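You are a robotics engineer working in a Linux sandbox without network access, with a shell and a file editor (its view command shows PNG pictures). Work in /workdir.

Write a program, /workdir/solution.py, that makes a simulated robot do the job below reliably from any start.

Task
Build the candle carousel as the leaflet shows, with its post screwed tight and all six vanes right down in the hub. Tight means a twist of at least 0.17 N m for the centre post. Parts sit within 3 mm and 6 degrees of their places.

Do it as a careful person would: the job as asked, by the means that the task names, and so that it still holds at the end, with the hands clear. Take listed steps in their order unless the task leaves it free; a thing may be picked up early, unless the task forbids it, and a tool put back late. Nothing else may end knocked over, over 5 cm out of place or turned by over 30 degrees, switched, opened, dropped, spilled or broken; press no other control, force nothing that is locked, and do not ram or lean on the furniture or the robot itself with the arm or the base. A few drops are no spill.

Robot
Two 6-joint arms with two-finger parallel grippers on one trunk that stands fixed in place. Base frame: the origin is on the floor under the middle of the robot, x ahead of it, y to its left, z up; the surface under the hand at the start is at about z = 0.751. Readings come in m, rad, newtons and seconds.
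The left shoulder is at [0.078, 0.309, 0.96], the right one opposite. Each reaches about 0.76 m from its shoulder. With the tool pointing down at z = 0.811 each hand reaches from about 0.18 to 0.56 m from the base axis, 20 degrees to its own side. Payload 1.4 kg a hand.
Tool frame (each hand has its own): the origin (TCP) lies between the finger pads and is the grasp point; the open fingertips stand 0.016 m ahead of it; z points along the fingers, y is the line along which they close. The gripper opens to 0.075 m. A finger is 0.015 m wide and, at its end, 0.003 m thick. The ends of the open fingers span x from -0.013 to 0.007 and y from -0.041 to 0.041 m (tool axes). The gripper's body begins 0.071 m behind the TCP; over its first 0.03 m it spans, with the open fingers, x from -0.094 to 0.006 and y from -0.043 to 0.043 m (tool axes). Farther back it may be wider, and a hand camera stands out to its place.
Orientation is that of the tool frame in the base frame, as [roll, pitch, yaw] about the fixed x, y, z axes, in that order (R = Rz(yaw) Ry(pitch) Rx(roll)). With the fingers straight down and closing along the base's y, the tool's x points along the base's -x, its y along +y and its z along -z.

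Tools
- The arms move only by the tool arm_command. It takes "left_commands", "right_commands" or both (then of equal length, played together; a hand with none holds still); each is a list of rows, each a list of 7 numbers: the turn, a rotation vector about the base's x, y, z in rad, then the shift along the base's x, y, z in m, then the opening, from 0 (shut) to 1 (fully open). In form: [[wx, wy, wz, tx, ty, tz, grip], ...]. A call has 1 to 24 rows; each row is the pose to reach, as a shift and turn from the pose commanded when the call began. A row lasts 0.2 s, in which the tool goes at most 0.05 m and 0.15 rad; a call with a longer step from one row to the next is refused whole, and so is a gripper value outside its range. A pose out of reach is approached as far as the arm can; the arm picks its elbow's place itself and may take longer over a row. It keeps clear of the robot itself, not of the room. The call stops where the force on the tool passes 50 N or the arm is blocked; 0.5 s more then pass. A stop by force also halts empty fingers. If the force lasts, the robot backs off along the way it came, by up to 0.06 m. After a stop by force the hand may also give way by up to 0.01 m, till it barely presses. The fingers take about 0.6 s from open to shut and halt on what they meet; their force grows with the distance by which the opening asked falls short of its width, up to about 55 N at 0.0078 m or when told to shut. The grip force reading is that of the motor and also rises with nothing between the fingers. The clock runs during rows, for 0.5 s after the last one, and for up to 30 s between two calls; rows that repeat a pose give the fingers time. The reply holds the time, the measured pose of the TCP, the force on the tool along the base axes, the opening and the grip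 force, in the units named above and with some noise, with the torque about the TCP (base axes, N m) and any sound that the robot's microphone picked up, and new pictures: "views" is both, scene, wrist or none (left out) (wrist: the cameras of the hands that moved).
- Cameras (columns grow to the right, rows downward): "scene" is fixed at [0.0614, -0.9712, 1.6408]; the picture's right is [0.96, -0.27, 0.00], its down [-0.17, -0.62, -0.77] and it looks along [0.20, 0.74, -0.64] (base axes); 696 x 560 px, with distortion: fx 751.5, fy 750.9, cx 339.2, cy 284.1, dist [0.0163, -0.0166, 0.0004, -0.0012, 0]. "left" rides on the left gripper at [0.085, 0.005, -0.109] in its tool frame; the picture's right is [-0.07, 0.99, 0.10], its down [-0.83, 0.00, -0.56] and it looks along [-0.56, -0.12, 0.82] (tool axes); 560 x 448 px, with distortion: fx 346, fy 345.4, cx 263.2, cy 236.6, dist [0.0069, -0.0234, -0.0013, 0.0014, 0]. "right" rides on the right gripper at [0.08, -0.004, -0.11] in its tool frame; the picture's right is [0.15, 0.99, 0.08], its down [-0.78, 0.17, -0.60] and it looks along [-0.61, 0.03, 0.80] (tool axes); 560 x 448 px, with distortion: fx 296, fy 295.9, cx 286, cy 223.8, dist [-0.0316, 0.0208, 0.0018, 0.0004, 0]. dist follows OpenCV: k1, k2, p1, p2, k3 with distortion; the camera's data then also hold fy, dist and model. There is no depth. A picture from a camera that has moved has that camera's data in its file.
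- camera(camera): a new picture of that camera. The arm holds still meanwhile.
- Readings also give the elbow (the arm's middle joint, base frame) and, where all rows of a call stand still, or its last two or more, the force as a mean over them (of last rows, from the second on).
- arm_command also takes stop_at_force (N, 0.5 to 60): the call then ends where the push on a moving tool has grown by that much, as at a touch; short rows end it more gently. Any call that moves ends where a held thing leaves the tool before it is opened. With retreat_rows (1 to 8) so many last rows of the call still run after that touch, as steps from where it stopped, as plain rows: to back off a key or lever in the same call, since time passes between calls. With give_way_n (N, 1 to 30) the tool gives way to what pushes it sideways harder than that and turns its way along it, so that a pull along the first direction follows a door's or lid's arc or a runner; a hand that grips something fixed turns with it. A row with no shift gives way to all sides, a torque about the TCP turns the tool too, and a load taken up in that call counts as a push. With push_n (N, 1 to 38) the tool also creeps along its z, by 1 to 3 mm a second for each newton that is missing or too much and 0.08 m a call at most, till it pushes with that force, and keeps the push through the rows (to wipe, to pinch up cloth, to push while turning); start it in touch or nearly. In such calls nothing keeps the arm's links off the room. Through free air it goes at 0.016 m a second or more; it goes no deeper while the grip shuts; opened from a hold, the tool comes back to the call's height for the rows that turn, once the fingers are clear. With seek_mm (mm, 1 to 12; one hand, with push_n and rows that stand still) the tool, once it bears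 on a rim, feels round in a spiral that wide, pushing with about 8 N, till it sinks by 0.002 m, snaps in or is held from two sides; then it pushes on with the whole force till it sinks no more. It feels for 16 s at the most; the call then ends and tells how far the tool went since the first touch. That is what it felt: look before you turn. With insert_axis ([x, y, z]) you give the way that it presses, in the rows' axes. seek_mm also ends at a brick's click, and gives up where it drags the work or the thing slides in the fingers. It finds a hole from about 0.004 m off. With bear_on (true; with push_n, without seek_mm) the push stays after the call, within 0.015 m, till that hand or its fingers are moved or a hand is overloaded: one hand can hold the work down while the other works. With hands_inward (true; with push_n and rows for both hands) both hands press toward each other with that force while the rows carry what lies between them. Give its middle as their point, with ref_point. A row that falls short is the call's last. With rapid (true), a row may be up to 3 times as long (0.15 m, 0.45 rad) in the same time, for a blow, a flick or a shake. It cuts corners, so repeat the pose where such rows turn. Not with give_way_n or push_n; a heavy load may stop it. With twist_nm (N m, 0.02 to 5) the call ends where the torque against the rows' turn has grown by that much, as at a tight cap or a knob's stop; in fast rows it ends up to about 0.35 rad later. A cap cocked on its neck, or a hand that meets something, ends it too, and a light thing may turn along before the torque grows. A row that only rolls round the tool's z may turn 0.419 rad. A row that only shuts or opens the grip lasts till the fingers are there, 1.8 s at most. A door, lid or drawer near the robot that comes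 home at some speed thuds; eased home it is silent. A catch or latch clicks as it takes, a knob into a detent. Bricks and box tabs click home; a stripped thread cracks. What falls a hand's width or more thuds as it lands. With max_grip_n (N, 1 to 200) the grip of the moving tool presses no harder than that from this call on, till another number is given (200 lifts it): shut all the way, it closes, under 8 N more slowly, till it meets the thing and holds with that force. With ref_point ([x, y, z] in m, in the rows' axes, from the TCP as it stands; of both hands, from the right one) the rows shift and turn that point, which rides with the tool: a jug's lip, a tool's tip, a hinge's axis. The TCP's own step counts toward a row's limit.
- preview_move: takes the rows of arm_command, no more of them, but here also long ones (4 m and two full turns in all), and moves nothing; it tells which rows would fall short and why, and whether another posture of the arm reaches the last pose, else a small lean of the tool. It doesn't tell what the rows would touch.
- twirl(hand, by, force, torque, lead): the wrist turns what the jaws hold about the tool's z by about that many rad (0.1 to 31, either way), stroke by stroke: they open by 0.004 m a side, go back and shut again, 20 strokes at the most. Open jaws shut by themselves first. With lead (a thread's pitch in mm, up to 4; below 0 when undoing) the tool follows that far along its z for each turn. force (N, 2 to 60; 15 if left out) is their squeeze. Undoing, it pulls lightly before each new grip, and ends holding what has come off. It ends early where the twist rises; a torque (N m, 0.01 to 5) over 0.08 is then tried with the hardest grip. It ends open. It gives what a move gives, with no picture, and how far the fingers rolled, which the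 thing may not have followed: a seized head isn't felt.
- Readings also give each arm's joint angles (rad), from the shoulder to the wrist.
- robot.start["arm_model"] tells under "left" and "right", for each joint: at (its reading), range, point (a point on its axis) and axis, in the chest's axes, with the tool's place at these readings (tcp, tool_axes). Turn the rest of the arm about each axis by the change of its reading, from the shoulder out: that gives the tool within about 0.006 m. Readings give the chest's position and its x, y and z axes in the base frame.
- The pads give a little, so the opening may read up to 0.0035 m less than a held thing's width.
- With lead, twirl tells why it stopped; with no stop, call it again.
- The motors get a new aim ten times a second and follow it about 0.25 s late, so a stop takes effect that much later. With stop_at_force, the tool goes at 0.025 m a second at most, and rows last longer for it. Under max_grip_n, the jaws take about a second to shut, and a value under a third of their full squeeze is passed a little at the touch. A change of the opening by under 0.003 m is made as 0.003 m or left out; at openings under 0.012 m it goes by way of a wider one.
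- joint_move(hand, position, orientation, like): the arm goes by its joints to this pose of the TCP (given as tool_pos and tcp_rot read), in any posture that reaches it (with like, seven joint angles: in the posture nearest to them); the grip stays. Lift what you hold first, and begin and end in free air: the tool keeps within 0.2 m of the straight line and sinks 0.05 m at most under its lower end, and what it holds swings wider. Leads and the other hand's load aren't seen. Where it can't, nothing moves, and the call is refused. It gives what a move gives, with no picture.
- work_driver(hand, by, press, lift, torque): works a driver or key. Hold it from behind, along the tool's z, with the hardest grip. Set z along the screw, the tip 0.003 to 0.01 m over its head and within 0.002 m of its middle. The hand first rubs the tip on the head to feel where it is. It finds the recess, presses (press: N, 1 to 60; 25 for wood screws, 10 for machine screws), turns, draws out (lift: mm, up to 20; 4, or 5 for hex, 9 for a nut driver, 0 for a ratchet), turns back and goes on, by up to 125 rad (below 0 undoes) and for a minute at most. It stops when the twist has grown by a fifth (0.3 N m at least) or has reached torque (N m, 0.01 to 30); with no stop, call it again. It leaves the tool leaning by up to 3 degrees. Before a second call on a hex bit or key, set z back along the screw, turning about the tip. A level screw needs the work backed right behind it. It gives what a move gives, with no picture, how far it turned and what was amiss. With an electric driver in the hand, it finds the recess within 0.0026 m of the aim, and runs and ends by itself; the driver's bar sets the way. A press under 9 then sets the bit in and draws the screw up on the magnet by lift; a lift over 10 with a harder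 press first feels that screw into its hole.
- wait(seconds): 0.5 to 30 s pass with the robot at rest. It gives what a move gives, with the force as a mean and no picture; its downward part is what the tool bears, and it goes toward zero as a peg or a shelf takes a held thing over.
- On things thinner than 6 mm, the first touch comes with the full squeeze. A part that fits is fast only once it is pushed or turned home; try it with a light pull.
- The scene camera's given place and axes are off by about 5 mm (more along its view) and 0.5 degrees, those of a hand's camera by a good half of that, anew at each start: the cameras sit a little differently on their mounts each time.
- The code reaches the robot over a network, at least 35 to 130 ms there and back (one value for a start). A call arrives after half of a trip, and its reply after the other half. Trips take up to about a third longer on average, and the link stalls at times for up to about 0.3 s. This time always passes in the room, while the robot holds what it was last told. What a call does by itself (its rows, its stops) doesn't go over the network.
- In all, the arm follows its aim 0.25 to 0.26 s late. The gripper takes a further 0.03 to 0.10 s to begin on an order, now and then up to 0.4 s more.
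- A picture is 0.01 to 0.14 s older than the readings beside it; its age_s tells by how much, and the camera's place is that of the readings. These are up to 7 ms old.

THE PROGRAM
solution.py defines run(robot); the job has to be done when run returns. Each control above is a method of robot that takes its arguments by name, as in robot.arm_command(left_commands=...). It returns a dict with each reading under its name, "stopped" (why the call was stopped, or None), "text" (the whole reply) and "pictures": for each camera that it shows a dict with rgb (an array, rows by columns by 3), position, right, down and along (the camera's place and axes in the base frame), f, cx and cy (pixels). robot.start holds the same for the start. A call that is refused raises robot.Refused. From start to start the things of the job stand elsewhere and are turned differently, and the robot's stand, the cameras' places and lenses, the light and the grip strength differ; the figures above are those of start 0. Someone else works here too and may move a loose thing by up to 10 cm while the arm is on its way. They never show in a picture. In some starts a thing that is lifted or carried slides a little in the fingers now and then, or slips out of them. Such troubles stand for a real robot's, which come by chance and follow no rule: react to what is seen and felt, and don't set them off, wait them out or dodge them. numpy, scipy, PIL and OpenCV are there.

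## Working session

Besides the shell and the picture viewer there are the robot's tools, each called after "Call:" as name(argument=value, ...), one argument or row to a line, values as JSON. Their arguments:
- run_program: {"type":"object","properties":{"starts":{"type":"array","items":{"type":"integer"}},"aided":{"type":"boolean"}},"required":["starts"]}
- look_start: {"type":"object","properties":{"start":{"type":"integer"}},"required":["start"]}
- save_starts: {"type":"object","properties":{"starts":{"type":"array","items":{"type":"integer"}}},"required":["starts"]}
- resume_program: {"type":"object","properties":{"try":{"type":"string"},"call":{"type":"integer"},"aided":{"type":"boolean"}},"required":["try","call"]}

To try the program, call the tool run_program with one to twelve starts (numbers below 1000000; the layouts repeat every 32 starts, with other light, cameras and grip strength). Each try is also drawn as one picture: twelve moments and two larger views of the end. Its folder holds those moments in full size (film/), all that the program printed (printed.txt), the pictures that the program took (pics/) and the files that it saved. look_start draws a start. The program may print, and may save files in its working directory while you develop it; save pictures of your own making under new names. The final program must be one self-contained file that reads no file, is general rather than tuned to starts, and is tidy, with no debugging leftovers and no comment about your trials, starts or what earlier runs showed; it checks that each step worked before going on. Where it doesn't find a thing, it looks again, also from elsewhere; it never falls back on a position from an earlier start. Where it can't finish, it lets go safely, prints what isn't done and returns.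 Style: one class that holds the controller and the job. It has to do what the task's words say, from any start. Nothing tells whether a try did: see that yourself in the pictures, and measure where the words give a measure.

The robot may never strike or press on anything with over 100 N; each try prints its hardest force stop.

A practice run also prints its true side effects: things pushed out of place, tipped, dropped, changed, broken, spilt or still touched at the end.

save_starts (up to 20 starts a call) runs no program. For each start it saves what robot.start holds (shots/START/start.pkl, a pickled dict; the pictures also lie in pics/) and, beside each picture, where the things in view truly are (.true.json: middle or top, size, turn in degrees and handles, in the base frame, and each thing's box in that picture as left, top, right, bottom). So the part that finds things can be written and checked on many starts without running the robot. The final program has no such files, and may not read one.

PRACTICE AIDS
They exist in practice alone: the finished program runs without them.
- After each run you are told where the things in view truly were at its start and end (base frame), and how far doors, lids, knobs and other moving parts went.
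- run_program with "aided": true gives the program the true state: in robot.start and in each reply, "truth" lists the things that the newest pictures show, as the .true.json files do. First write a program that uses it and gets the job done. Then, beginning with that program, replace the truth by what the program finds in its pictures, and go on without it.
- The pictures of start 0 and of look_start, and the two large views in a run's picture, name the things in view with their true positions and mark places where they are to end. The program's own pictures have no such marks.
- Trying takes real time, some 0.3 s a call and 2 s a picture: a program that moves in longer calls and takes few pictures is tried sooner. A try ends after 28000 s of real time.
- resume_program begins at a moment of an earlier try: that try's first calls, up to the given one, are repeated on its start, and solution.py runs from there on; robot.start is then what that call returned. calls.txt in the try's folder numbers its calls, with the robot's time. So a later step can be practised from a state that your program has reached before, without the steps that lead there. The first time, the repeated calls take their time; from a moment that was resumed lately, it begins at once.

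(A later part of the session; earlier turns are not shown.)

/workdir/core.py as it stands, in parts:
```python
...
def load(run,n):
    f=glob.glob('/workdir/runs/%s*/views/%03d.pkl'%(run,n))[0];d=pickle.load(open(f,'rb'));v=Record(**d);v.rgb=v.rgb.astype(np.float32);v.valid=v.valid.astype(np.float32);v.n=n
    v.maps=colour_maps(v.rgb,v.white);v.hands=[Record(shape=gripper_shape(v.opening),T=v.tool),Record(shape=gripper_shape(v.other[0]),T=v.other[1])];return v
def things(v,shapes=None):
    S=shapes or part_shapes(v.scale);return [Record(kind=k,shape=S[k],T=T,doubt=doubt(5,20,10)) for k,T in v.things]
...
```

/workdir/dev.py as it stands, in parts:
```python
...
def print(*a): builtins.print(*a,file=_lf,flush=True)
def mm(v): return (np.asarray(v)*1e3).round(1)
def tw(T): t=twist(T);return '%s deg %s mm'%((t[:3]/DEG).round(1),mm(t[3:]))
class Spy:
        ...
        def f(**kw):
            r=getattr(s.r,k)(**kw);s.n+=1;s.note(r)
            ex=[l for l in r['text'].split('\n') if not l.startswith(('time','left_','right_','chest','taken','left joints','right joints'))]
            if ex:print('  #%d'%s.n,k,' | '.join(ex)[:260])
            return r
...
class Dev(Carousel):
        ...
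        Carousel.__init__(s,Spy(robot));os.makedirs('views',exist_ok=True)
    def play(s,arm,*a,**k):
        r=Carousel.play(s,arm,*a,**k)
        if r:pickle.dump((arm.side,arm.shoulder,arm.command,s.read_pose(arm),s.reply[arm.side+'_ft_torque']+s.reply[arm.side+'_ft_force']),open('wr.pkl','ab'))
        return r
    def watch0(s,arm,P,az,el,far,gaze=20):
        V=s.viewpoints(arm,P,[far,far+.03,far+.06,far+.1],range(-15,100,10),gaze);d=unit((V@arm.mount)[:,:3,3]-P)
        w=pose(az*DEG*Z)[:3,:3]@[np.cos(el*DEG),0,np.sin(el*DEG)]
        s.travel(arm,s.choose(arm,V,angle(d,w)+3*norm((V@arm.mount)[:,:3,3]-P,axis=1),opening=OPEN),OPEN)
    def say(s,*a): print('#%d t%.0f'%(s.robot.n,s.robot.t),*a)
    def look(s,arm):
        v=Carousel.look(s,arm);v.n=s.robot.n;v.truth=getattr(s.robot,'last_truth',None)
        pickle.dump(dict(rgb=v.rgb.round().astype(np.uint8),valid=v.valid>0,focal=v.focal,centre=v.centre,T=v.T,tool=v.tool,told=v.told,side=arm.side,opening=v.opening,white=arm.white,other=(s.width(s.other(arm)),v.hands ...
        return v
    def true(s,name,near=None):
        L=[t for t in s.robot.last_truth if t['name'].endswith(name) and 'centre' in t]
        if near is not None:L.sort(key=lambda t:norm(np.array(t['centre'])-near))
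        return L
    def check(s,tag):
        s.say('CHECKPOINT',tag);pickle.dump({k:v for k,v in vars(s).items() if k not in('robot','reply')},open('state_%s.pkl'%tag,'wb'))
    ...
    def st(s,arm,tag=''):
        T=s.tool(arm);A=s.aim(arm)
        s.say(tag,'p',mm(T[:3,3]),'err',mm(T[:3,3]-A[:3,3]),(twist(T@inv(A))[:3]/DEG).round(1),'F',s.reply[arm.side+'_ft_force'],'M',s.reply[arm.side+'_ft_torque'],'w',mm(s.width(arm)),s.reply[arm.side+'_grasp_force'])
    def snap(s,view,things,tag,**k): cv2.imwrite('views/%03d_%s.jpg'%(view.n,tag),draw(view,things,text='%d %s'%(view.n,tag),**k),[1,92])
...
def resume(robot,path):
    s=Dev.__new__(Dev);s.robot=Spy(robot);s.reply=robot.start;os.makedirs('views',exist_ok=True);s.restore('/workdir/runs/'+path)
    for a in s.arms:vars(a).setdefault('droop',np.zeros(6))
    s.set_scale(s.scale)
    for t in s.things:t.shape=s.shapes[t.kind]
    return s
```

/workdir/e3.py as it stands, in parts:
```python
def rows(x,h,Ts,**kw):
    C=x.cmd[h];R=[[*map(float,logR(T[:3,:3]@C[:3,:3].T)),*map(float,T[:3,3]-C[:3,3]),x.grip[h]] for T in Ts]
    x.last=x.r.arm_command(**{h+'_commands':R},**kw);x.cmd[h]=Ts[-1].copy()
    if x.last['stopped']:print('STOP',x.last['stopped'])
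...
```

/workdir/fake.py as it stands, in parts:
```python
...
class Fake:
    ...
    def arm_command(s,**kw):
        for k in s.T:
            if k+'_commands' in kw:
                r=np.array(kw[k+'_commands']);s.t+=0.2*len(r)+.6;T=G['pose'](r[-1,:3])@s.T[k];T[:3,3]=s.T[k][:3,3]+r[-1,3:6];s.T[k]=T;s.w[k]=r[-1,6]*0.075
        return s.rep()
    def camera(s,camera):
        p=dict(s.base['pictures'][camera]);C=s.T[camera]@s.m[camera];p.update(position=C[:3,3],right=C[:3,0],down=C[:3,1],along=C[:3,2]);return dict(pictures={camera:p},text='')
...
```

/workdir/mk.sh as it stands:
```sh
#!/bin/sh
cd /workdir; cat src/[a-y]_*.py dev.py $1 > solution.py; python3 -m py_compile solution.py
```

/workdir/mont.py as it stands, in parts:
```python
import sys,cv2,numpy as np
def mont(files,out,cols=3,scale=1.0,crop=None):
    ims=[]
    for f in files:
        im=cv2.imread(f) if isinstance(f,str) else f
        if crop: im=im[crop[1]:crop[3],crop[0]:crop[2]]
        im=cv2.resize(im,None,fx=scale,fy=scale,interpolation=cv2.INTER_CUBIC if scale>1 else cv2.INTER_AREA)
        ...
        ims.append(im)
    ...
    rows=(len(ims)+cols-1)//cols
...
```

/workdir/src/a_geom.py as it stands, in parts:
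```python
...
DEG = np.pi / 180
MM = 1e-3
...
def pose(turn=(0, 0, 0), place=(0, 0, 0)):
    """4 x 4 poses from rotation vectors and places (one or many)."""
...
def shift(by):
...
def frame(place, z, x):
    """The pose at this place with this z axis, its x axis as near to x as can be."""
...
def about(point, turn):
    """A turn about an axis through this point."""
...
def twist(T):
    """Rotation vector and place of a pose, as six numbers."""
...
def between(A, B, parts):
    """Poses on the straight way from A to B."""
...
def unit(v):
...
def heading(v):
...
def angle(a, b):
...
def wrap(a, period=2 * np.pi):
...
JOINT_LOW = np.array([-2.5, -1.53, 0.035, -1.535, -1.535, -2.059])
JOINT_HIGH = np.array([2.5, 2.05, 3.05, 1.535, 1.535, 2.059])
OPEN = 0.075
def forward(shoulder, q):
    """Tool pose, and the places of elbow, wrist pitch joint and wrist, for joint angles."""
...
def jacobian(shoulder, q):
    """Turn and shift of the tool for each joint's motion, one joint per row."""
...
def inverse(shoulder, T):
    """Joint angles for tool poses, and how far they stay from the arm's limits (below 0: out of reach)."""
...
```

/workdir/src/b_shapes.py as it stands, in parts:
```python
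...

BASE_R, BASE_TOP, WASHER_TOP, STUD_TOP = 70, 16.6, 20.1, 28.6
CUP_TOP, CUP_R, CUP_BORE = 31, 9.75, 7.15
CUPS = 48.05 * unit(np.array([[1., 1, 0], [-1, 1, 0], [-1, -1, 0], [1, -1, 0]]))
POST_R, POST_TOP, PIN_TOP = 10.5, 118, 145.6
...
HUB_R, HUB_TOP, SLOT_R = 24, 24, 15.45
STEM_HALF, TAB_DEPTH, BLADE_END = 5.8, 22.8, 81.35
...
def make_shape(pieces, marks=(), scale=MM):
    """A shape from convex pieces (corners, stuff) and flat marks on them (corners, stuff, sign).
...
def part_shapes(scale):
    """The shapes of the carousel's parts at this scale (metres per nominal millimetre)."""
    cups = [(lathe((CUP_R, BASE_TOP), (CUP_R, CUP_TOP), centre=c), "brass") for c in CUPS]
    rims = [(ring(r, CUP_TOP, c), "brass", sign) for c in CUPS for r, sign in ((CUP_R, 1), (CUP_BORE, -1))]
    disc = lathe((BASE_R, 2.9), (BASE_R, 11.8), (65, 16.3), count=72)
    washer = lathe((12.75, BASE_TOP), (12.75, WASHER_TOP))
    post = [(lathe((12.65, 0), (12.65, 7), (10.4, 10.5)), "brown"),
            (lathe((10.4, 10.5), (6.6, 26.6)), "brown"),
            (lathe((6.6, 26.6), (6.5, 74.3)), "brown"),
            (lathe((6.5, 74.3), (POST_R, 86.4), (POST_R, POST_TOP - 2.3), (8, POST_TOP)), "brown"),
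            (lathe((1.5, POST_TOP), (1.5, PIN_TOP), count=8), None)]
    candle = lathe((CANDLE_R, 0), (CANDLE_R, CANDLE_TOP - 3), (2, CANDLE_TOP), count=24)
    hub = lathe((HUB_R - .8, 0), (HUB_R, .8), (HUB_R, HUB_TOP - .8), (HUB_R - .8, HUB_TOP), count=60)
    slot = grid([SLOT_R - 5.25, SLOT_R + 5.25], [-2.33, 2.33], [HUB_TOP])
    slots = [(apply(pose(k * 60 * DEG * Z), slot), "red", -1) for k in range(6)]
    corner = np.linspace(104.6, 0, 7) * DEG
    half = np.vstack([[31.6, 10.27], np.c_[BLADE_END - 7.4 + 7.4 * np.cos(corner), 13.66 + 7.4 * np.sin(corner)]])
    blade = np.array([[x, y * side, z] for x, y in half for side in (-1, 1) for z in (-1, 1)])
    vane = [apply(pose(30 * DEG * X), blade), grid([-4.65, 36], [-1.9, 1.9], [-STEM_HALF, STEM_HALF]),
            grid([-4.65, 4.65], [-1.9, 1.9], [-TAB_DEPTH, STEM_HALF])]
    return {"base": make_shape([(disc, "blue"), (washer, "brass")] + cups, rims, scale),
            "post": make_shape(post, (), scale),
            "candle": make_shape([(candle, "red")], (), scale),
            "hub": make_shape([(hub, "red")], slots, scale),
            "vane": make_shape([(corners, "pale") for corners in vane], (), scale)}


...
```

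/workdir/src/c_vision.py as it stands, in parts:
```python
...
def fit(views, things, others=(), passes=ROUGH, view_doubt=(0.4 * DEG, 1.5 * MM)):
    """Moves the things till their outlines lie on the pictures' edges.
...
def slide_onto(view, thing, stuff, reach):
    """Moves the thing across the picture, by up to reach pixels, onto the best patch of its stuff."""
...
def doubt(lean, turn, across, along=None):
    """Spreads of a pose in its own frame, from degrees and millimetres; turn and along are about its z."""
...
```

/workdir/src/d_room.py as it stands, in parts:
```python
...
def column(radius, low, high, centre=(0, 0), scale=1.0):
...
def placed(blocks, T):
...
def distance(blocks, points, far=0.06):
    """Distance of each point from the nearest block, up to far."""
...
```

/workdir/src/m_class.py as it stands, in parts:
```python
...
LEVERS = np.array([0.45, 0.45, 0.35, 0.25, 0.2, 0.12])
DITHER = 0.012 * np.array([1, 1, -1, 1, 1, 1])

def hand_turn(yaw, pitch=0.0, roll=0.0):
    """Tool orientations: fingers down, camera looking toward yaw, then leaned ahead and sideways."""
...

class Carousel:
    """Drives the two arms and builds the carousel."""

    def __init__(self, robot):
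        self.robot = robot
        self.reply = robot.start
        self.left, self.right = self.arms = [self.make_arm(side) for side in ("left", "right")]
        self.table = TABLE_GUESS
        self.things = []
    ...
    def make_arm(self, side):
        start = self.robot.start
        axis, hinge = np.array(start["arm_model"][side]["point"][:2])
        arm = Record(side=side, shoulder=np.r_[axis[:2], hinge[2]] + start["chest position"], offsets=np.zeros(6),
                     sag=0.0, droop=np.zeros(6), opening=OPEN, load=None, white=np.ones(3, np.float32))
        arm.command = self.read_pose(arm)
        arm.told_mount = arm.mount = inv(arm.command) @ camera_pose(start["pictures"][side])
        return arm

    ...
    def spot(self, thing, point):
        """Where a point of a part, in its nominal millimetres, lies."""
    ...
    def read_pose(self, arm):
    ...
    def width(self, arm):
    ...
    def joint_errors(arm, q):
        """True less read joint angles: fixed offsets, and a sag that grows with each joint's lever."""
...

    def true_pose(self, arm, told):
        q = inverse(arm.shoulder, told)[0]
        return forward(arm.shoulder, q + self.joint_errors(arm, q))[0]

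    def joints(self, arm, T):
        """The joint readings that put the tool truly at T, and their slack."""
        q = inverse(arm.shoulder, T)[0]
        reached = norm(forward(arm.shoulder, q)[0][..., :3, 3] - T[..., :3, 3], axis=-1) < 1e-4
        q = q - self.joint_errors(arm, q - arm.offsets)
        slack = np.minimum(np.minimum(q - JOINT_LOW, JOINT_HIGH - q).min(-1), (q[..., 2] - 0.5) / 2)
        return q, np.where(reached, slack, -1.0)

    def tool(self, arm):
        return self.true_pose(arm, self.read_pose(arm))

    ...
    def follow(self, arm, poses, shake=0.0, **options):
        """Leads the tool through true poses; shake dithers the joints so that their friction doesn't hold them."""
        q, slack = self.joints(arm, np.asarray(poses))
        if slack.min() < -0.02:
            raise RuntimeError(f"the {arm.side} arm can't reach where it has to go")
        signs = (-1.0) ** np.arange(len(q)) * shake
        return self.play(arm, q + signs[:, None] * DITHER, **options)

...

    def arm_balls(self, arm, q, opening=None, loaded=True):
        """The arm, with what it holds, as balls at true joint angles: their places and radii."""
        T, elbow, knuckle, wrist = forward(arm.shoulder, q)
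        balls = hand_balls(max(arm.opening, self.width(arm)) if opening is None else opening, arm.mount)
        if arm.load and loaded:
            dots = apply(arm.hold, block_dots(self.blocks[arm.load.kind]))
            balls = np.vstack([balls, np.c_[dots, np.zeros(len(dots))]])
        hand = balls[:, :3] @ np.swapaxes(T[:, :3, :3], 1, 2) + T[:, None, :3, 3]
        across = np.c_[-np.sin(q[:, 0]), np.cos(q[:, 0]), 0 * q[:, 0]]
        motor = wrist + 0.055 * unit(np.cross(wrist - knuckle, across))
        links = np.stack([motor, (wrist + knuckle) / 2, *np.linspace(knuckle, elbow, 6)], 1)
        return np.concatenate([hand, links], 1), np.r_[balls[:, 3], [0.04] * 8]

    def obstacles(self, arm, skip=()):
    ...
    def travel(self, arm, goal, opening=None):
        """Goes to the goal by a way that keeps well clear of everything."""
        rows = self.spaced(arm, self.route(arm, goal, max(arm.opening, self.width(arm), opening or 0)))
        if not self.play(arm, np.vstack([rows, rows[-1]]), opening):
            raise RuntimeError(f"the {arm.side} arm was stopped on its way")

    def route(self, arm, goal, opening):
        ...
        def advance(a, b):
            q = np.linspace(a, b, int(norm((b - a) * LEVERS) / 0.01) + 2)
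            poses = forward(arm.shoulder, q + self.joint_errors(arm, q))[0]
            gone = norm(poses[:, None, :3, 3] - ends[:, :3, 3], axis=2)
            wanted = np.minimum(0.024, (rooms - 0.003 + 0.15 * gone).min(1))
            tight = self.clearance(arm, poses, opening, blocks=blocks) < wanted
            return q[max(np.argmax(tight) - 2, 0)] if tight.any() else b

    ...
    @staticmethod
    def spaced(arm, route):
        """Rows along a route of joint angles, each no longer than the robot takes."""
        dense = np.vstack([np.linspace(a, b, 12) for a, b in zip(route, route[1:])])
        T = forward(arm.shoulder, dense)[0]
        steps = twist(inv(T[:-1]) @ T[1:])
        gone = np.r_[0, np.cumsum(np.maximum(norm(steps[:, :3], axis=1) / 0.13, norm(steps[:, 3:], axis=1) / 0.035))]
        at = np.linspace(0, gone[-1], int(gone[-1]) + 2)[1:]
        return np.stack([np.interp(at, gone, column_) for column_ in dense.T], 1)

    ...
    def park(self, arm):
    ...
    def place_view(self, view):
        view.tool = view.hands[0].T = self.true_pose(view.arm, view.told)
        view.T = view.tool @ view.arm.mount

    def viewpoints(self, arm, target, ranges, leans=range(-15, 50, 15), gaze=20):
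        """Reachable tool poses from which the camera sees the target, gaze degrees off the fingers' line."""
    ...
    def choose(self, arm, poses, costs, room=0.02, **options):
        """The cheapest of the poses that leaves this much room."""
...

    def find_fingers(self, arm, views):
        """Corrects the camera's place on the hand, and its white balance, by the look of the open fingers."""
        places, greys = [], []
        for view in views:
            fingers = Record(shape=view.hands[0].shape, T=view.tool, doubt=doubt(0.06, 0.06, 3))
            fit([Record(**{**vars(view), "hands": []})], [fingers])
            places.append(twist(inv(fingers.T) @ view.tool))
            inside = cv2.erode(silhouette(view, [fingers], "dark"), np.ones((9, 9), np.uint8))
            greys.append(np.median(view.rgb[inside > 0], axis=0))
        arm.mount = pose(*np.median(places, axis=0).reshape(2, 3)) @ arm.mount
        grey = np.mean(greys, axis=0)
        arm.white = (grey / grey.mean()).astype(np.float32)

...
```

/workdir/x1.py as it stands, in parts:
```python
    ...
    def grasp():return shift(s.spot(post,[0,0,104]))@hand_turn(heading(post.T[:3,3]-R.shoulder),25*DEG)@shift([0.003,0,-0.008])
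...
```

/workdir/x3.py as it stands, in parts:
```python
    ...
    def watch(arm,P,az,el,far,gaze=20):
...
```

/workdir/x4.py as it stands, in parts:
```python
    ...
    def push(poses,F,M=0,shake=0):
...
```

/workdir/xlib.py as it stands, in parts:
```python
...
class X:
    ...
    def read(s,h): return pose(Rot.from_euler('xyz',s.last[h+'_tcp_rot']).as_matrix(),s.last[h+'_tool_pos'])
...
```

```bash
cd /workdir && python3 - <<'E'
p='src/m_class.py';s=open(p).read()
a=s.index("    def true_pose(");b=s.index("    def joints(")
s=s[:a]+'''    def reached(self, arm, q):
        """Where the tool truly is at these joint readings."""
        return forward(arm.shoulder, q + self.joint_errors(arm, q))[0]

'''+s[b:]
a=s.index("    def tool(");b=s.index("    def arm_balls(")
s=s[:a]+'''    def read_joints(self, arm):
        return inverse(arm.shoulder, self.read_pose(arm))[0]

    def tool(self, arm):
        return self.reached(arm, self.read_joints(arm))

    def aim(self, arm):
        """Where the tool is meant to be."""
        return self.reached(arm, arm.meant)

    # ------------------------------------------------------------ moving

    def play(self, arm, rows, opening=None, extra=0.0, **options):
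        """Leads the joints through these angles; extra is added to the command alone, to shake or to push."""
        arm.opening = arm.opening if opening is None else opening
        sent = rows - arm.droop + extra
        lead_in = self.spaced(arm, [inverse(arm.shoulder, arm.command)[0], sent[0]], 1.1)[:-1]
        poses = forward(arm.shoulder, np.vstack([lead_in, sent]).clip(JOINT_LOW - 0.02, JOINT_HIGH + 0.02))[0]
        while len(poses):
            turns = twist(poses @ inv(arm.command))[:, :3]
            count = min(24, np.argmax(np.r_[norm(turns, axis=1) > 2.8, True]))
            commands = np.c_[turns, poses[:, :3, 3] - arm.command[:3, 3], np.full(len(poses), arm.opening / OPEN)]
            self.reply = self.robot.arm_command(**{arm.side + "_commands": commands[:count].tolist()}, **options)
            if arm.load:
                arm.load.T = self.tool(arm) @ arm.hold
            if self.reply["stopped"]:
                arm.command, arm.meant = self.read_pose(arm), self.read_joints(arm)
                raise Setback(f"the {arm.side} arm was stopped: {self.reply['stopped']}")
            arm.command, poses = poses[count - 1], poses[count:]
        arm.meant = rows[-1]

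    def follow(self, arm, poses, shake=0.0, press=0.0, **options):
        """Leads the tool through true poses, pressing down by so many newtons.

        Shake dithers the joints, so that their friction doesn't hold them.
        """
        q, slack = self.joints(arm, np.asarray(poses))
        if slack.min() < -0.02:
            raise Setback(f"the {arm.side} arm can't reach where it has to go")
        give = np.array([-jacobian(arm.shoulder, row)[:, 5] / STIFFNESS for row in q])
        extra = ((-1.0) ** np.arange(len(q)) * shake)[:, None] * DITHER + np.reshape(press, (-1, 1)) * give
        self.play(arm, q, extra=extra, **options)

    def glide(self, arm, goal, pace=0.012, rest=0, **options):
        """Goes straight to the goal, by pace metres a row, and stays there for rest rows."""
        start = self.aim(arm)
        way = max(norm(goal[:3, 3] - start[:3, 3]) / pace, norm(twist(goal @ inv(start))[:3]) / min(0.12, 10 * pace))
        count = int(way) + 1
        self.follow(arm, between(start, goal, np.arange(1, count + rest + 1).clip(0, count) / count), **options)

    def settle(self, arm, goal, within=0.5 * MM, rows=20, shake=1.0):
        """Comes to rest exactly at a goal close by, under a dither that dies away; learns the load's droop."""
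        parts = np.arange(1, rows + 3)
        for _ in range(4):
            self.follow(arm, between(self.aim(arm), goal, (parts / 4).clip(0, 1)),
                        shake * (1 - (parts - 1) / rows).clip(0, 1))
            arm.droop = (arm.droop + 0.85 * (self.read_joints(arm) - arm.meant)).clip(-0.02, 0.02)
            if norm(self.tool(arm)[:3, 3] - goal[:3, 3]) < within:
                break

    def grip(self, arm, opening, force=None):
        self.play(arm, np.tile(arm.meant, (3, 1)), opening, **({"max_grip_n": force} if force else {}))
        return self.width(arm)

'''+s[b:]
s=s.replace('''        if not self.play(arm, np.vstack([rows, rows[-1]]), opening):
            raise RuntimeError(f"the {arm.side} arm was stopped on its way")
''','''        self.play(arm, np.vstack([rows, rows[-1]]), opening)
''').replace("RuntimeError(","Setback(")
s=s.replace("poses = forward(arm.shoulder, q + self.joint_errors(arm, q))[0]\n            gone","poses = self.reached(arm, q)\n            gone")
s=s.replace("def spaced(arm, route):","def spaced(arm, route, pace=1.0):").replace("at = np.linspace(0, gone[-1], int(gone[-1]) + 2)[1:]","at = np.linspace(0, gone[-1], int(gone[-1] / pace) + 2)[1:]")
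s=s.replace("self.true_pose(view.arm, view.told)","self.reached(view.arm, inverse(view.arm.shoulder, view.told)[0])")
s=s.replace("        arm.command = self.read_pose(arm)\n        arm.told","        arm.command, arm.meant = self.read_pose(arm), self.read_joints(arm)\n        arm.told")
s=s.replace("DITHER = ","STIFFNESS = np.array([80, 80, 80, 10, 10, 10])\nDITHER = ")
s=s.replace("class Carousel:",'''class Setback(Exception):
    """A step didn't work out."""


class Carousel:''')
s=s.replace("    def find_fingers(",'''    def watch(self, arm, target, height=25, far=0.19, skip=()):
        """Takes this arm's camera to where it sees the target freely, from the side of the other camera."""
        other = self.other(arm)
        poses = np.vstack([self.viewpoints(arm, target, far + np.array([0, 0.04, 0.09, 0.15]), range(0, 100, 12), gaze)
                           for gaze in (10, 22)])
        toward = (poses @ arm.mount)[:, :3, 3] - target
        apart = angle(toward, (self.aim(other) @ other.mount)[:3, 3] - target)
        costs = (abs(angle(toward, Z) - (90 - height) * DEG) + 2 * (1 - np.sin(apart)) + 4 * norm(toward, axis=1)
                 + 0.5 * norm((self.joints(arm, poses)[0] - arm.meant) * LEVERS, axis=1))
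        lines = target + unit(toward)[:, None] * np.arange(0.02, 0.2, 0.008)[:, None]
        blocks = self.obstacles(arm, (other.load, *skip))[1:]
        costs += 100 * (0.008 - distance(blocks, lines, 0.008).min(1))
        self.travel(arm, self.choose(arm, poses, costs, 0.028, opening=OPEN), OPEN)

    def find_fingers(''')
open(p,'w').write(s)
p='src/b_shapes.py';s=open(p).read()
s=s.replace('''    return {"base": make_shape([(disc, "blue"), (washer, "brass")] + cups, rims, scale),
''','''    stand = [(disc, "blue")] + cups + [(corners + Z * WASHER_TOP, stuff) for corners, stuff in post]
    return {"base": make_shape([(disc, "blue"), (washer, "brass")] + cups, rims, scale),
            "stand": make_shape(stand, rims, scale),
''').replace("70, 16.6, 20.1, 28.6","70, 16.6, 20.4, 28.6")
open(p,'w').write(s)
p='src/d_room.py';s=open(p).read()
a=s.index('    return {"base"');b=s.index('            "candle"')
s=s[:a]+'''    base = [column(BASE_R, 0, BASE_TOP, scale=scale)] + [column(CUP_R, 0, CUP_TOP, cup, scale) for cup in CUPS]
    post = [column(11, 0, POST_TOP, scale=scale), column(2, 0, PIN_TOP, scale=scale)]
    return {"base": base, "post": post, "stand": base + placed(post, shift(Z * WASHER_TOP * scale)),
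'''+s[b:]
open(p,'w').write(s)
p='dev.py';s=open(p).read()
a=s.index("    def play(");b=s.index("    def watch0")
s=s[:a]+s[b:]
s=s.replace("vars(a).setdefault('droop',np.zeros(6))","vars(a).setdefault('droop',np.zeros(6));vars(a).setdefault('meant',inverse(a.shoulder,a.command)[0]+a.droop)")
open(p,'w').write(s)
E
cat > x5.py <<'E'
def both(s,arm,things,tag,others=()):
    v=s.look(arm);w=s.look(s.other(arm));W=fit([v,w],things,[t for t in s.things if not any(t is u for u in things)])
    if arm.load:arm.hold=inv(v.tool)@arm.load.T
    for x in W:s.snap(x,things[:1],tag,others=things[1:],pad=35)
    s.say(tag,tw(inv(things[1].T)@things[0].T),'lean',((things[0].T[:2,2]-things[1].T[:2,2])/DEG).round(1),[round(t.match,2) for t in things])
def pick(s,arm,t,grasp,opening,force,stuff):
    s.travel(arm,shift(0.05*Z)@grasp(),OPEN);v=s.look(arm);t.doubt=doubt(.5,30,10,2);slide_onto(v,t,stuff,40);fit([v],[t])
    s.glide(arm,shift(0.02*Z)@grasp(),opening=opening);w=s.look(arm);fit([w,v],[t]);s.snap(w,[t],'pick')
    s.glide(arm,grasp(),.004);s.settle(arm,grasp(),1*MM,12);s.grip(arm,0,force);s.st(arm,'grip');arm.load=t;arm.hold=inv(s.tool(arm))@t.T
    s.glide(arm,shift(0.04*Z)@s.aim(arm),0.004,shake=0.5);v=s.look(arm);t.doubt=doubt(3,3,3);fit([v],[t]);s.say('held',tw(inv(arm.hold)@inv(v.tool)@t.T),t.match);arm.hold=inv(v.tool)@t.T
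def run(robot):
    s=resume(robot,'014_start0/state_seated.pkl');R,L=s.right,s.left;R.droop*=0
    s.things=[t for t in s.things if t.kind!='post'];B=s.base;B.kind='stand';B.shape=s.shapes['stand'];B.T=pose(heading(B.T[:3,0])*Z,B.T[:3,3])
    for t in s.things[1:]:t.T=shift([0.005,0.012,-0.002])@t.T
    s.glide(R,shift(0.04*Z)@s.aim(R)@shift(-0.03*Z),opening=OPEN);fit([s.look(R),s.look(L)],[B]);s.park(L);B.doubt=doubt(.5,3,3)
    c=[t for t in s.things if t.kind=='candle'][0];hub=[t for t in s.things if t.kind=='hub'][0]
    pick(s,R,c,lambda:shift(s.spot(c,[0,0,58]))@hand_turn(heading(c.T[:3,3]-R.shoulder),20*DEG)@shift([0.003,0,-0.006]),0.035,15,'red')
    k=norm(s.spot(B,CUPS)-R.shoulder,axis=1).argmin();x=(hand_turn(heading(B.T[:3,3]-R.shoulder),20*DEG)@R.hold)[:3,0]
    def goal(p,h):return frame(s.spot(B,p)+h*Z,B.T[:3,2],x)@inv(R.hold)
    P=CUPS[k]+Z*CUP_TOP
    s.travel(R,goal(P,0.012));s.watch(L,s.spot(B,P));both(s,R,[c,B],'c0')
    for h in(0.006,0.003):s.settle(R,goal(P,h));both(s,R,[c,B],'c1')
    s.follow(R,between(s.aim(R),goal(P,-0.018),np.arange(1,25)/24),shake=0.4);s.st(R,'down');both(s,R,[c,B],'c2')
    s.glide(R,s.tool(R));s.grip(R,0.03);R.load=None;s.glide(R,shift(0.02*Z)@s.aim(R)@shift(-0.03*Z));both(s,R,[c,B],'c3');print(s.true('candle',B.T[:3,3])[0]);R.droop*=0
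    hub.T=hub.T@pose(0*Z)
    pick(s,R,hub,lambda:shift(s.spot(hub,[0,0,17]))@hand_turn(heading(hub.T[:3,3]-R.shoulder),25*DEG)@shift([0.002,0,-0.008]),OPEN,25,'red')
    x=(hand_turn(heading(B.T[:3,3]-R.shoulder),25*DEG)@R.hold)[:3,0];P=Z*(WASHER_TOP+PIN_TOP)
    s.travel(R,goal(P,0.04));s.watch0(L,hub.T[:3,3],110,-35,0.17,10);s.snap(s.look(L),[hub],'under')
    s.glide(R,goal(P,0.012));s.watch(L,s.spot(B,P-Z*30),10);both(s,R,[hub,B],'h0')
    for h in(0.006,0.003):s.settle(R,goal(P,h));both(s,R,[hub,B],'h1')
    s.follow(R,between(s.aim(R),goal(P,-0.028),np.arange(1,25)/24),shake=0.4);s.st(R,'down');both(s,R,[hub,B],'h2')
    s.glide(R,s.tool(R));s.grip(R,OPEN);R.load=None;s.glide(R,shift(0.01*Z)@s.aim(R)@shift(-0.03*Z));both(s,R,[hub,B],'h3');print(s.true('hub'),s.true('centre post'));R.droop*=0
    s.check('hub')
E
./mk.sh x5.py
```

```text
(no output)
```

Call:
resume_program(
  try="014_start0",
  call=172,
  aided=true,
)

```text
start 0: the program ran to its end; ended at 447 s after 76 calls; force stops 0; side effects: carousel candle on the floor; picture: runs/017_start0/film.png
truly, at the start (base frame, m): carousel base middle [0.431, -0.03, 0.769], turned -178.0 degrees; thin red candle middle [0.345, -0.229, 0.808], turned 84.0 degrees; thin red candle middle [0.347, -0.281, 0.808], turned -5.0 degrees; thin red candle middle [0.349, -0.332, 0.808], turned -32.0 degrees; thin red candle middle [0.351, -0.384, 0.808], turned 1.0 degrees; vane hub middle [0.448, -0.176, 0.776], turned 145.0 degrees; wooden vane middle [0.27, 0.297, 0.764], turned -68.0 degrees; wooden vane middle [0.405, 0.321, 0.785], turned -86.0 degrees; wooden vane middle [0.542, 0.326, 0.764], turned 5.0 degrees; wooden vane middle [0.327, 0.183, 0.785], turned -86.0 degrees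; wooden vane middle [0.415, 0.189, 0.785], turned -86.0 degrees; wooden vane middle [0.502, 0.196, 0.785], turned -86.0 degrees; centre post middle [0.493, -0.36, 0.844], turned -51.0 degrees; mould half middle [0.472, 0.507, 0.805], turned 126.0 degrees; vane board middle [0.41, 0.253, 0.768], turned -86.0 degrees; carousel post board middle [0.435, -0.303, 0.766], turned -88.0 degrees
truly, at the end (base frame, m): carousel base middle [0.393, 0.014, 0.769], turned 150.0 degrees; thin red candle middle [0.373, -0.03, 0.008], turned 170.0 degrees; thin red candle middle [0.347, -0.281, 0.808], turned -5.0 degrees; thin red candle middle [0.349, -0.332, 0.808], turned -32.0 degrees; thin red candle middle [0.351, -0.384, 0.808], turned 1.0 degrees; vane hub middle [0.393, 0.014, 0.93], turned 165.0 degrees; wooden vane middle [0.27, 0.297, 0.764], turned -68.0 degrees; wooden vane middle [0.542, 0.326, 0.764], turned 5.0 degrees; wooden vane middle [0.327, 0.183, 0.785], turned -86.0 degrees; wooden vane middle [0.415, 0.189, 0.785], turned -86.0 degrees; wooden vane middle [0.502, 0.196, 0.785], turned -86.0 degrees; centre post middle [0.393, 0.014, 0.856], turned -139.0 degrees; vane board middle [0.41, 0.253, 0.768], turned -86.0 degrees; carousel leaflet middle [0.686, -0.064, 0.884], turned -87.0 degrees; carousel post board middle [0.435, -0.303, 0.766], turned -88.0 degrees; mould half middle [0.472, 0.507, 0.805], turned 126.0 degrees
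```

```bash
cd /workdir && D=$(ls -d runs/* | tail -1); cat $D/out.txt | cut -c1-270; python3 - $D <<'E'
import sys,glob,cv2
from mont import mont
mont([cv2.imread(f) for f in sorted(glob.glob(sys.argv[1]+'/views/*.jpg'))],'v/a.png',6,0.65)
E
```

```text
#12 t308 grip p [ 347.5 -221.9  832.7] err [ 0.  -0.6 -0.3] [ 0. -0.  0.] F [-2.2, 0.0, 1.5] M [0.01, 0.01, 0.0] w 19.9 0.1
#14 t310 held [-0.  -0.2  0. ] deg [ 2.2 -3.4 -2.9] mm 0.826530612244898
#18 t316 c0 [ -0.3   0.3 -46.4] deg [36.3 40.2 49.6] mm lean [-0.4  0. ] [np.float64(0.78), np.float64(0.87)]
#24 t337 c1 [ -1.4  -0.2 -48.7] deg [37.4 36.4 47.3] mm lean [-1. -1.] [np.float64(0.89), np.float64(0.87)]
#30 t357 c1 [ -2.8  -0.3 -44.4] deg [36.9 37.  45.2] mm lean [-1.9 -2. ] [np.float64(0.85), np.float64(0.86)]
#31 t363 down p [340.    4.4 855.9] err [15.7 12.6 21.9] [ 4.1 -4.5  0.3] F [-2.5, -1.5, 10.0] M [0.27, -0.68, -0.05] w 12.9 9.9
#33 t363 c2 [ -5.4  -0.5 -44.3] deg [28.5 17.3 38.3] mm lean [-3.8 -3.7] [np.float64(0.8), np.float64(0.11)]
  #36 arm_command heard: thud, thud
#38 t367 c3 [ -5.7  -0.3 -43.7] deg [30.5 21.7 32.3] mm lean [-4.1 -3.7] [np.float64(0.15), np.float64(0.18)]
{'name': 'thin red candle', 'centre': [0.347, -0.281, 0.808], 'size': [0.013, 0.013, 0.084], 'yaw': -5.0, 'tilt': 0, 'foot_top_z': [0.767, 0.85]}
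#47 t384 grip p [ 449.9 -165.5  783.3] err [-0.3 -0.6  0.1] [0.  0.2 0. ] F [-0.3, 0.0, 0.5] M [0.01, 0.01, 0.01] w 54.9 0.1
#49 t387 held [ 0.5 -1.6 -1.5] deg [-0.5 -1.5 -2.5] mm 0.4552238805970149
#56 t396 h0 [-1.3  1.2 16.5] deg [  5.1  11.3 198.8] mm lean [-1.5 -0.8] [np.float64(0.58), np.float64(0.26)]
#62 t417 h1 [ 0.8  0.  16.4] deg [  3.1   6.9 198.9] mm lean [0.2 0.8] [np.float64(0.78), np.float64(0.87)]
#68 t437 h1 [-0.3  0.1 14.1] deg [ -0.1  -0.5 188.8] mm lean [-0.2 -0.3] [np.float64(0.82), np.float64(0.85)]
#69 t443 down p [394.5  21.7 938.7] err [ 1.2 -0.9  7.6] [ 0.3 -0.6 -0.1] F [-0.1, 0.6, 2.9] M [-0.02, -0.01, -0.01] w 52.4 21.1
#71 t443 h2 [-0.9  0.3 14. ] deg [ -0.3  -0.6 164.9] mm lean [-0.6 -0.8] [np.float64(0.86), np.float64(0.86)]
#76 t447 h3 [ 0.1 -0.1 14.1] deg [ -0.3  -0.1 164.8] mm lean [0.1 0.1] [np.float64(0.93), np.float64(0.87)]
[{'name': 'vane hub', 'centre': [0.393, 0.014, 0.93], 'size': [0.054, 0.054, 0.027], 'yaw': 165.0, 'tilt': 0, 'foot_top_z': [0.916, 0.943]}] [{'name': 'centre post', 'centre': [0.393, 0.014, 0.856], 'size': [0.029, 0.029, 0.163], 'yaw': -139.0, 'tilt': 0, 'foot_top_z': 
#76 t447 CHECKPOINT hub
```

View /workdir/v/a.png

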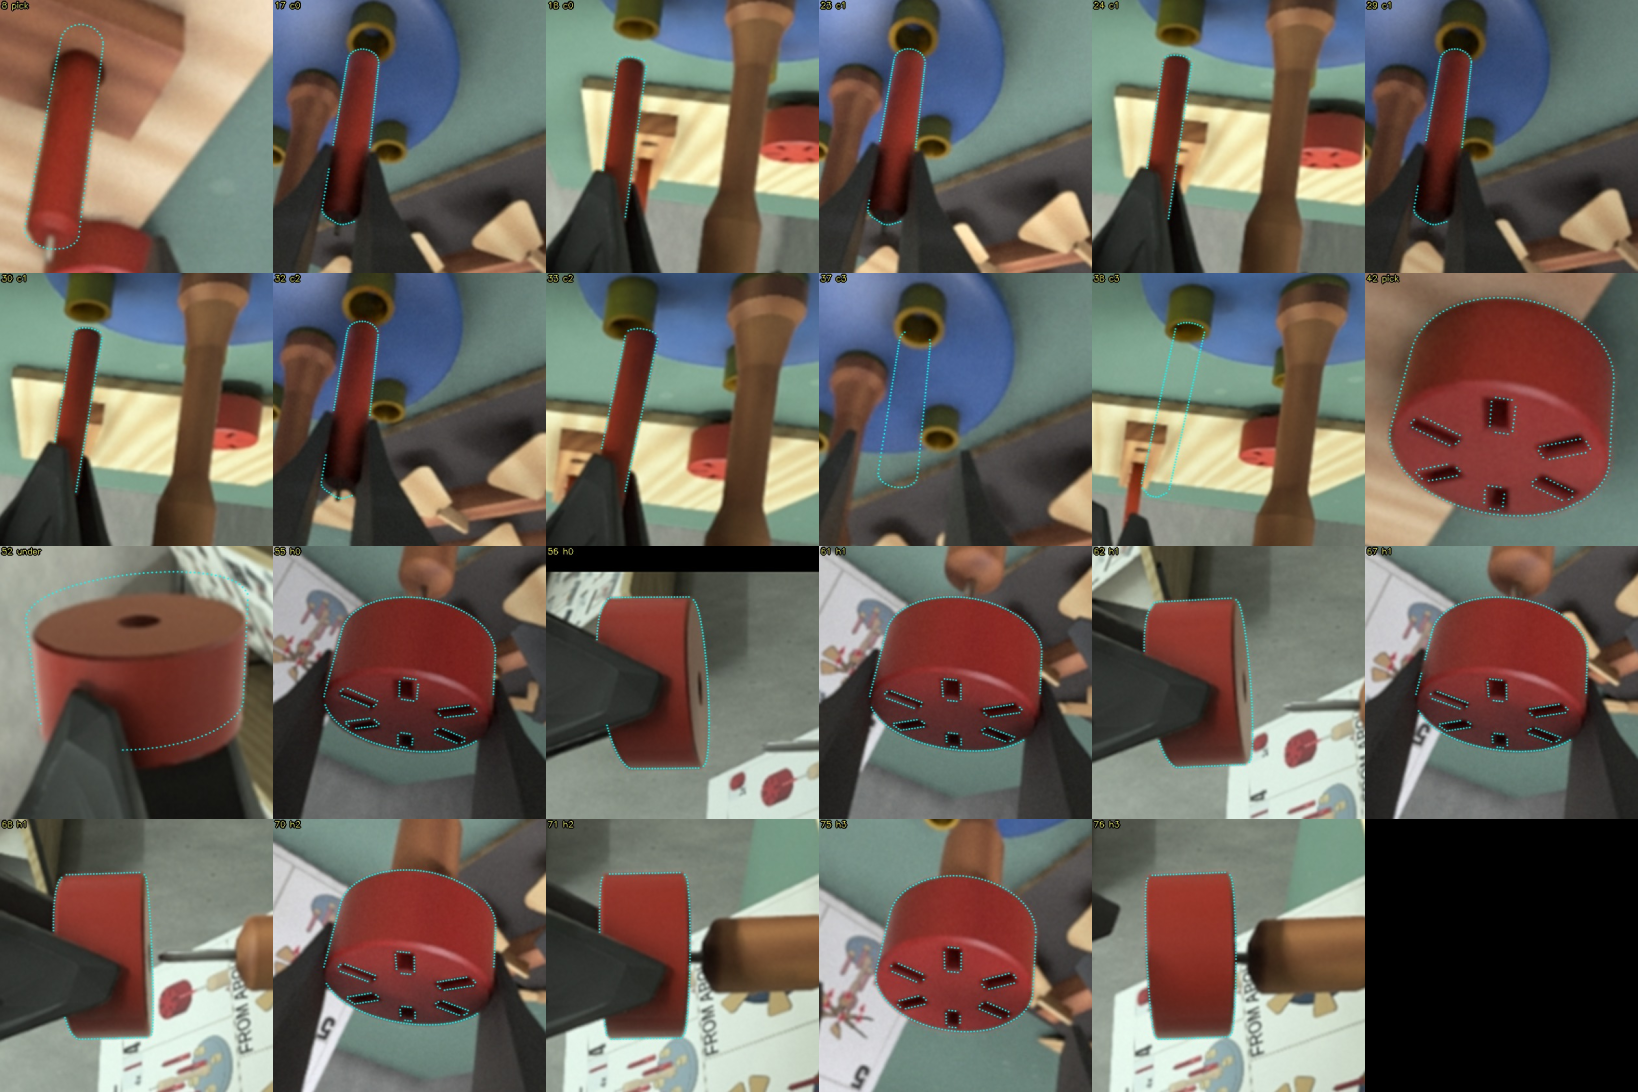

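```bash
cd /workdir && python3 - <<'E'
p='src/m_class.py';s=open(p).read()
s=s.replace('''        self.play(arm, np.tile(arm.meant, (3, 1)), opening, **({"max_grip_n": force} if force else {}))
''','''        """Moves the fingers alone and tells how far apart they end."""
        arm.opening, options = opening, {"max_grip_n": force} if force else {}
        rows = [[0] * 6 + [opening / OPEN]] * (7 if force else 3)
        self.reply = self.robot.arm_command(**{arm.side + "_commands": rows}, **options)
''')
open(p,'w').write(s)
s=open('x5.py').read()
a=s.index("def pick");h=s[:a].replace("[round(t.match,2) for t in things]","np.round([t.match for t in things],2)")
open('x6.py','w').write(h+'''def run(robot):
    s=resume(robot,'017_start0/state_hub.pkl');R,L=s.right,s.left;B=s.base
    s.things.remove([t for t in s.things if t.kind=='candle'][0]) if 0 else None
    c=[t for t in s.things if t.kind=='candle'][0];s.things=[t for t in s.things if t is not c]
    hub=[t for t in s.things if t.kind=='hub'][0];s.park(R)
    V=sorted([t for t in s.things if t.kind=='vane' and t.T[2,2]>.99],key=lambda t:t.T[0,3])
    for t,side,lean in zip(V,(0,180,0,0),(0,0,15,28)):
        def grasp():return t.T@shift(np.array([9,0,1.5])*s.scale)@pose(lean*DEG*X)@hand_turn(side*DEG)@shift([0.0007,0,-0.011])
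        L.droop*=0;s.travel(L,shift(0.05*Z)@grasp(),OPEN);v=s.look(L);t.doubt=doubt(2,5,10,2);slide_onto(v,t,'pale',40);fit([v],[t])
        s.glide(L,shift(0.02*Z)@grasp(),opening=0.03);w=s.look(L);fit([w,v],[t]);s.snap(w,[t],'pick')
        s.glide(L,shift(0.004*Z)@grasp(),.004,opening=0.02);s.settle(L,grasp(),.6*MM,12,.7);s.grip(L,0,7 if lean else 25);s.st(L,'grip');L.load=t;L.hold=inv(s.tool(L))@t.T
        s.glide(L,shift(0.035*Z)@s.aim(L),0.0016,shake=0.5);s.st(L,'lifted');v=s.look(L);print(s.true('vane board')[:1]);s.grip(L,0,200);s.st(L,'hard');v=s.look(L)
        t.doubt=doubt(10,3,3);fit([v],[t]);s.say('held',tw(inv(L.hold)@inv(v.tool)@t.T),t.match);L.hold=inv(v.tool)@t.T;s.snap(v,[t],'held')
        want=heading(L.shoulder-hub.T[:3,3])+(0 if side else -90*DEG);k=round(wrap(want-heading(hub.T[:3,0]))/(60*DEG));hub.T=hub.T@pose(k*60*DEG*Z)
        def goal(h):return hub.T@shift(np.array([SLOT_R,0,HUB_TOP+TAB_DEPTH])*s.scale+h*Z)@inv(L.hold)
        print('slack',s.joints(L,goal(.012))[1],'target',mm(np.array([SLOT_R,0,HUB_TOP+TAB_DEPTH])*s.scale))
        s.travel(L,goal(0.012));s.watch(R,s.spot(hub,[SLOT_R,0,HUB_TOP+8]),25,.17);t.doubt=doubt(3,3,3);hub.doubt=doubt(3,10,3);both(s,L,[t,hub,B],'v0')
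        for h in(0.004,0.002):s.settle(L,goal(h),.3*MM);both(s,L,[t,hub,B],'v1')
        s.follow(L,between(s.aim(L),goal(-0.006),np.arange(1,25)/24),shake=0.4);s.st(L,'down');both(s,L,[t,hub,B],'v2')
        s.follow(L,between(s.aim(L),goal(-0.02),np.arange(1,25)/24),shake=0.4);s.st(L,'down');both(s,L,[t,hub,B],'v3')
        s.glide(L,s.tool(L));s.grip(L,0.013);L.load=None;s.glide(L,shift(0.015*Z)@s.aim(L),.003);s.grip(L,.05);both(s,L,[t,hub,B],'v4');print([(x['centre'],x['yaw'],x['tilt'],x['foot_top_z']) for x in(s.true('hub')[0],s.true('wooden vane',hub.T[:3,3])[0])])
        s.check('v')
''')
E
./mk.sh x6.py
```

```text
(no output)
```

Call:
resume_program(
  try="017_start0",
  call=248,
  aided=true,
)

```text
start 0: the program crashed; ended at 497 s after 21 calls; force stops 0; side effects: carousel candle on the floor; carousel vane is still touched; picture: runs/018_start0/film.png
truly, at the start (base frame, m): carousel base middle [0.431, -0.03, 0.769], turned -178.0 degrees; thin red candle middle [0.345, -0.229, 0.808], turned 84.0 degrees; thin red candle middle [0.347, -0.281, 0.808], turned -5.0 degrees; thin red candle middle [0.349, -0.332, 0.808], turned -32.0 degrees; thin red candle middle [0.351, -0.384, 0.808], turned 1.0 degrees; vane hub middle [0.448, -0.176, 0.776], turned 145.0 degrees; wooden vane middle [0.27, 0.297, 0.764], turned -68.0 degrees; wooden vane middle [0.405, 0.321, 0.785], turned -86.0 degrees; wooden vane middle [0.542, 0.326, 0.764], turned 5.0 degrees; wooden vane middle [0.327, 0.183, 0.785], turned -86.0 degrees; wooden vane middle [0.415, 0.189, 0.785], turned -86.0 degrees; wooden vane middle [0.502, 0.196, 0.785], turned -86.0 degrees; centre post middle [0.493, -0.36, 0.844], turned -51.0 degrees; mould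 half middle [0.472, 0.507, 0.805], turned 126.0 degrees; vane board middle [0.41, 0.253, 0.768], turned -86.0 degrees; carousel post board middle [0.435, -0.303, 0.766], turned -88.0 degrees
truly, at the end (base frame, m): carousel base middle [0.393, 0.015, 0.769], turned 150.0 degrees; thin red candle middle [0.373, -0.03, 0.008], turned 170.0 degrees; thin red candle middle [0.347, -0.281, 0.808], turned -5.0 degrees; thin red candle middle [0.349, -0.332, 0.808], turned -32.0 degrees; thin red candle middle [0.351, -0.384, 0.808], turned 1.0 degrees; vane hub middle [0.393, 0.014, 0.93], turned 168.0 degrees; wooden vane middle [0.27, 0.297, 0.764], turned -68.0 degrees; wooden vane middle [0.405, 0.321, 0.785], turned -86.0 degrees; wooden vane middle [0.542, 0.326, 0.764], turned 5.0 degrees; wooden vane middle [0.467, 0.038, 0.977], turned 45.0 degrees; wooden vane middle [0.415, 0.189, 0.785], turned -86.0 degrees; wooden vane middle [0.502, 0.196, 0.785], turned -86.0 degrees; centre post middle [0.393, 0.015, 0.856], turned -139.0 degrees; carousel leaflet middle [0.686, -0.064, 0.884], turned -87.0 degrees; vane board middle [0.41, 0.253, 0.768], turned -86.0 degrees; carousel post board middle [0.435, -0.303, 0.766], turned -88.0 degrees
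Traceback (most recent call last):
  File "solution.py", line 962, in run
    for h in(0.004,0.002):s.settle(L,goal(h),.3*MM);both(s,L,[t,hub,B],'v1')
                          ~~~~~~~~^^^^^^^^^^^^^^^^^
  File "solution.py", line 647, in settle
    self.follow(arm, between(self.aim(arm), goal, (parts / 4).clip(0, 1)),
    ~~~~~~~~~~~^^^^^^^^^^^^^^^^^^^^^^^^^^^^^^^^^^^^^^^^^^^^^^^^^^^^^^^^^^^
  File "solution.py", line 631, in follow
    raise Setback(f"the {arm.side} arm can't reach where it has to go")
<run_path>.Setback: the left arm can't reach where it has to go
```

```bash
cd /workdir && D=$(ls -d runs/* | tail -1); cat $D/out.txt | cut -c1-170; cat > sn.py <<'E'
import sys,glob,cv2,re
from mont import mont
D=glob.glob('runs/%s*'%sys.argv[1])[0];F=[f for f in sorted(glob.glob(D+'/views/*.jpg'),key=lambda f:int(f.split('/')[-1].split('_')[0])) if re.search(sys.argv[2],f.split('/')[-1])]
mont([cv2.imread(f) for f in F[:int(sys.argv[5]) if len(sys.argv)>5 else 24]],'v/a.png',int(sys.argv[3]),float(sys.argv[4]))
E
python3 sn.py 018 'pick|held|v2|v4' 6 0.65
```

```text
#12 t477 grip p [317.5 223.8 801.9] err [-0.1 -0.3  0. ] [-0.1  0.   0.1] F [0.3, 0.6, -0.1] M [0.0, -0.03, -0.04] w 3.4 27.9
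#13 t482 lifted p [316.5 222.6 835.5] err [-1.1 -1.4 -1.4] [-0.2  0.2  0.2] F [0.4, 0.3, -0.8] M [0.02, -0.02, -0.02] w 3.4 28.4
[{'name': 'vane board', 'centre': [0.41, 0.253, 0.768], 'size': [0.268, 0.289, 0.034], 'yaw': -86.0, 'tilt': 0, 'foot_top_z': [0.751, 0.785]}]
#15 t484 hard p [316.6 221.7 836.6] err [-1.1 -2.3 -0.2] [-0.2 -0.1  0.1] F [0.1, 0.3, -0.3] M [-0.02, -0.04, -0.02] w 3.1 55.1
#16 t484 held [ 0.3 -1.4  0.1] deg [-1.8 -0.2 -0.7] mm 0.9239130434782609
slack -0.12842770016606364 target [17.3  0.  52.3]
#21 t497 v0 [-8.7 -2.  -7.7] deg [ 21.8 -37.4  65.5] mm lean [-7.9  4.2] [0.95 0.66 0.86]
```

View /workdir/v/a.png

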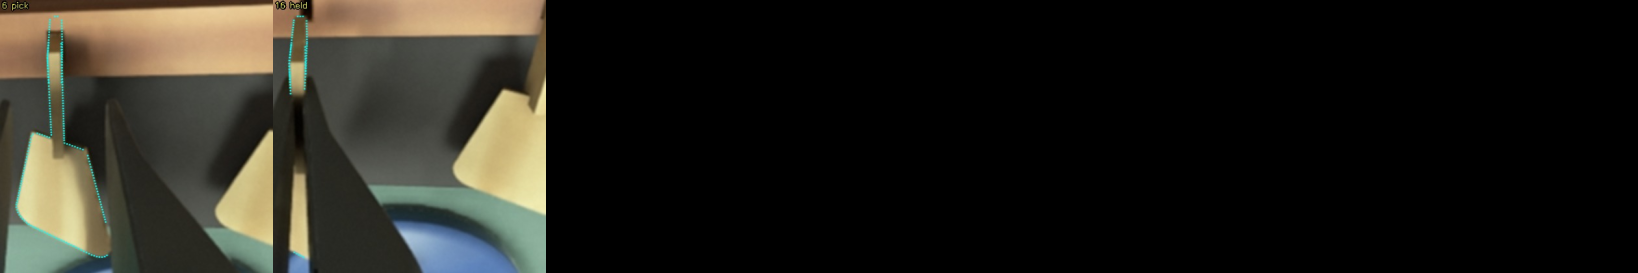

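```bash
cd /workdir && python3 - <<'E'
s=open('x6.py').read()
s=s.replace("hand_turn(side*DEG)","hand_turn(side*DEG,22*DEG)").replace("zip(V,(0,180,0,0),(0,0,15,28))","zip(V,(0,180,0,0),(0,0,15,28))")
s=s.replace("        want=heading(L.shoulder-hub.T[:3,3])+(0 if side else -90*DEG);k=round(wrap(want-heading(hub.T[:3,0]))/(60*DEG));hub.T=hub.T@pose(k*60*DEG*Z)\n","""        C=hub.T@pose(np.arange(6)[:,None]*60*DEG*Z);sl=s.joints(L,C@shift(np.array([SLOT_R,0,HUB_TOP+TAB_DEPTH+12])*s.scale)@inv(L.hold))[1];print(sl)
        for u in V:
            if u is not t and u.T[2,3]>.9:sl[angle(C[:,:3,0],u.T[:3,0]).argmin()]=-5
        hub.T=C[sl.argmax()]
""")
s=s.replace("        s.glide(L,s.tool(L));s.grip","""        s.glide(L,s.tool(L));A=about(hub.T[:3,3],np.arange(0,41,3)[:,None]*DEG*Z);A=A[s.joints(L,shift(.02*Z)@A@s.aim(L))[1]>0];s.follow(L,A@s.aim(L),.4);hub.T=A[-1]@hub.T
        for u in V:
            if u is not t and u.T[2,3]>.9:u.T=A[-1]@u.T
        s.settle(L,s.aim(L),1,8,.6);s.look(L);print('swung',len(A),s.true('hub')[0],s.true('centre post')[0]['centre']);s.grip""")
open('x6.py','w').write(s)
E
./mk.sh x6.py
```

```text
(no output)
```

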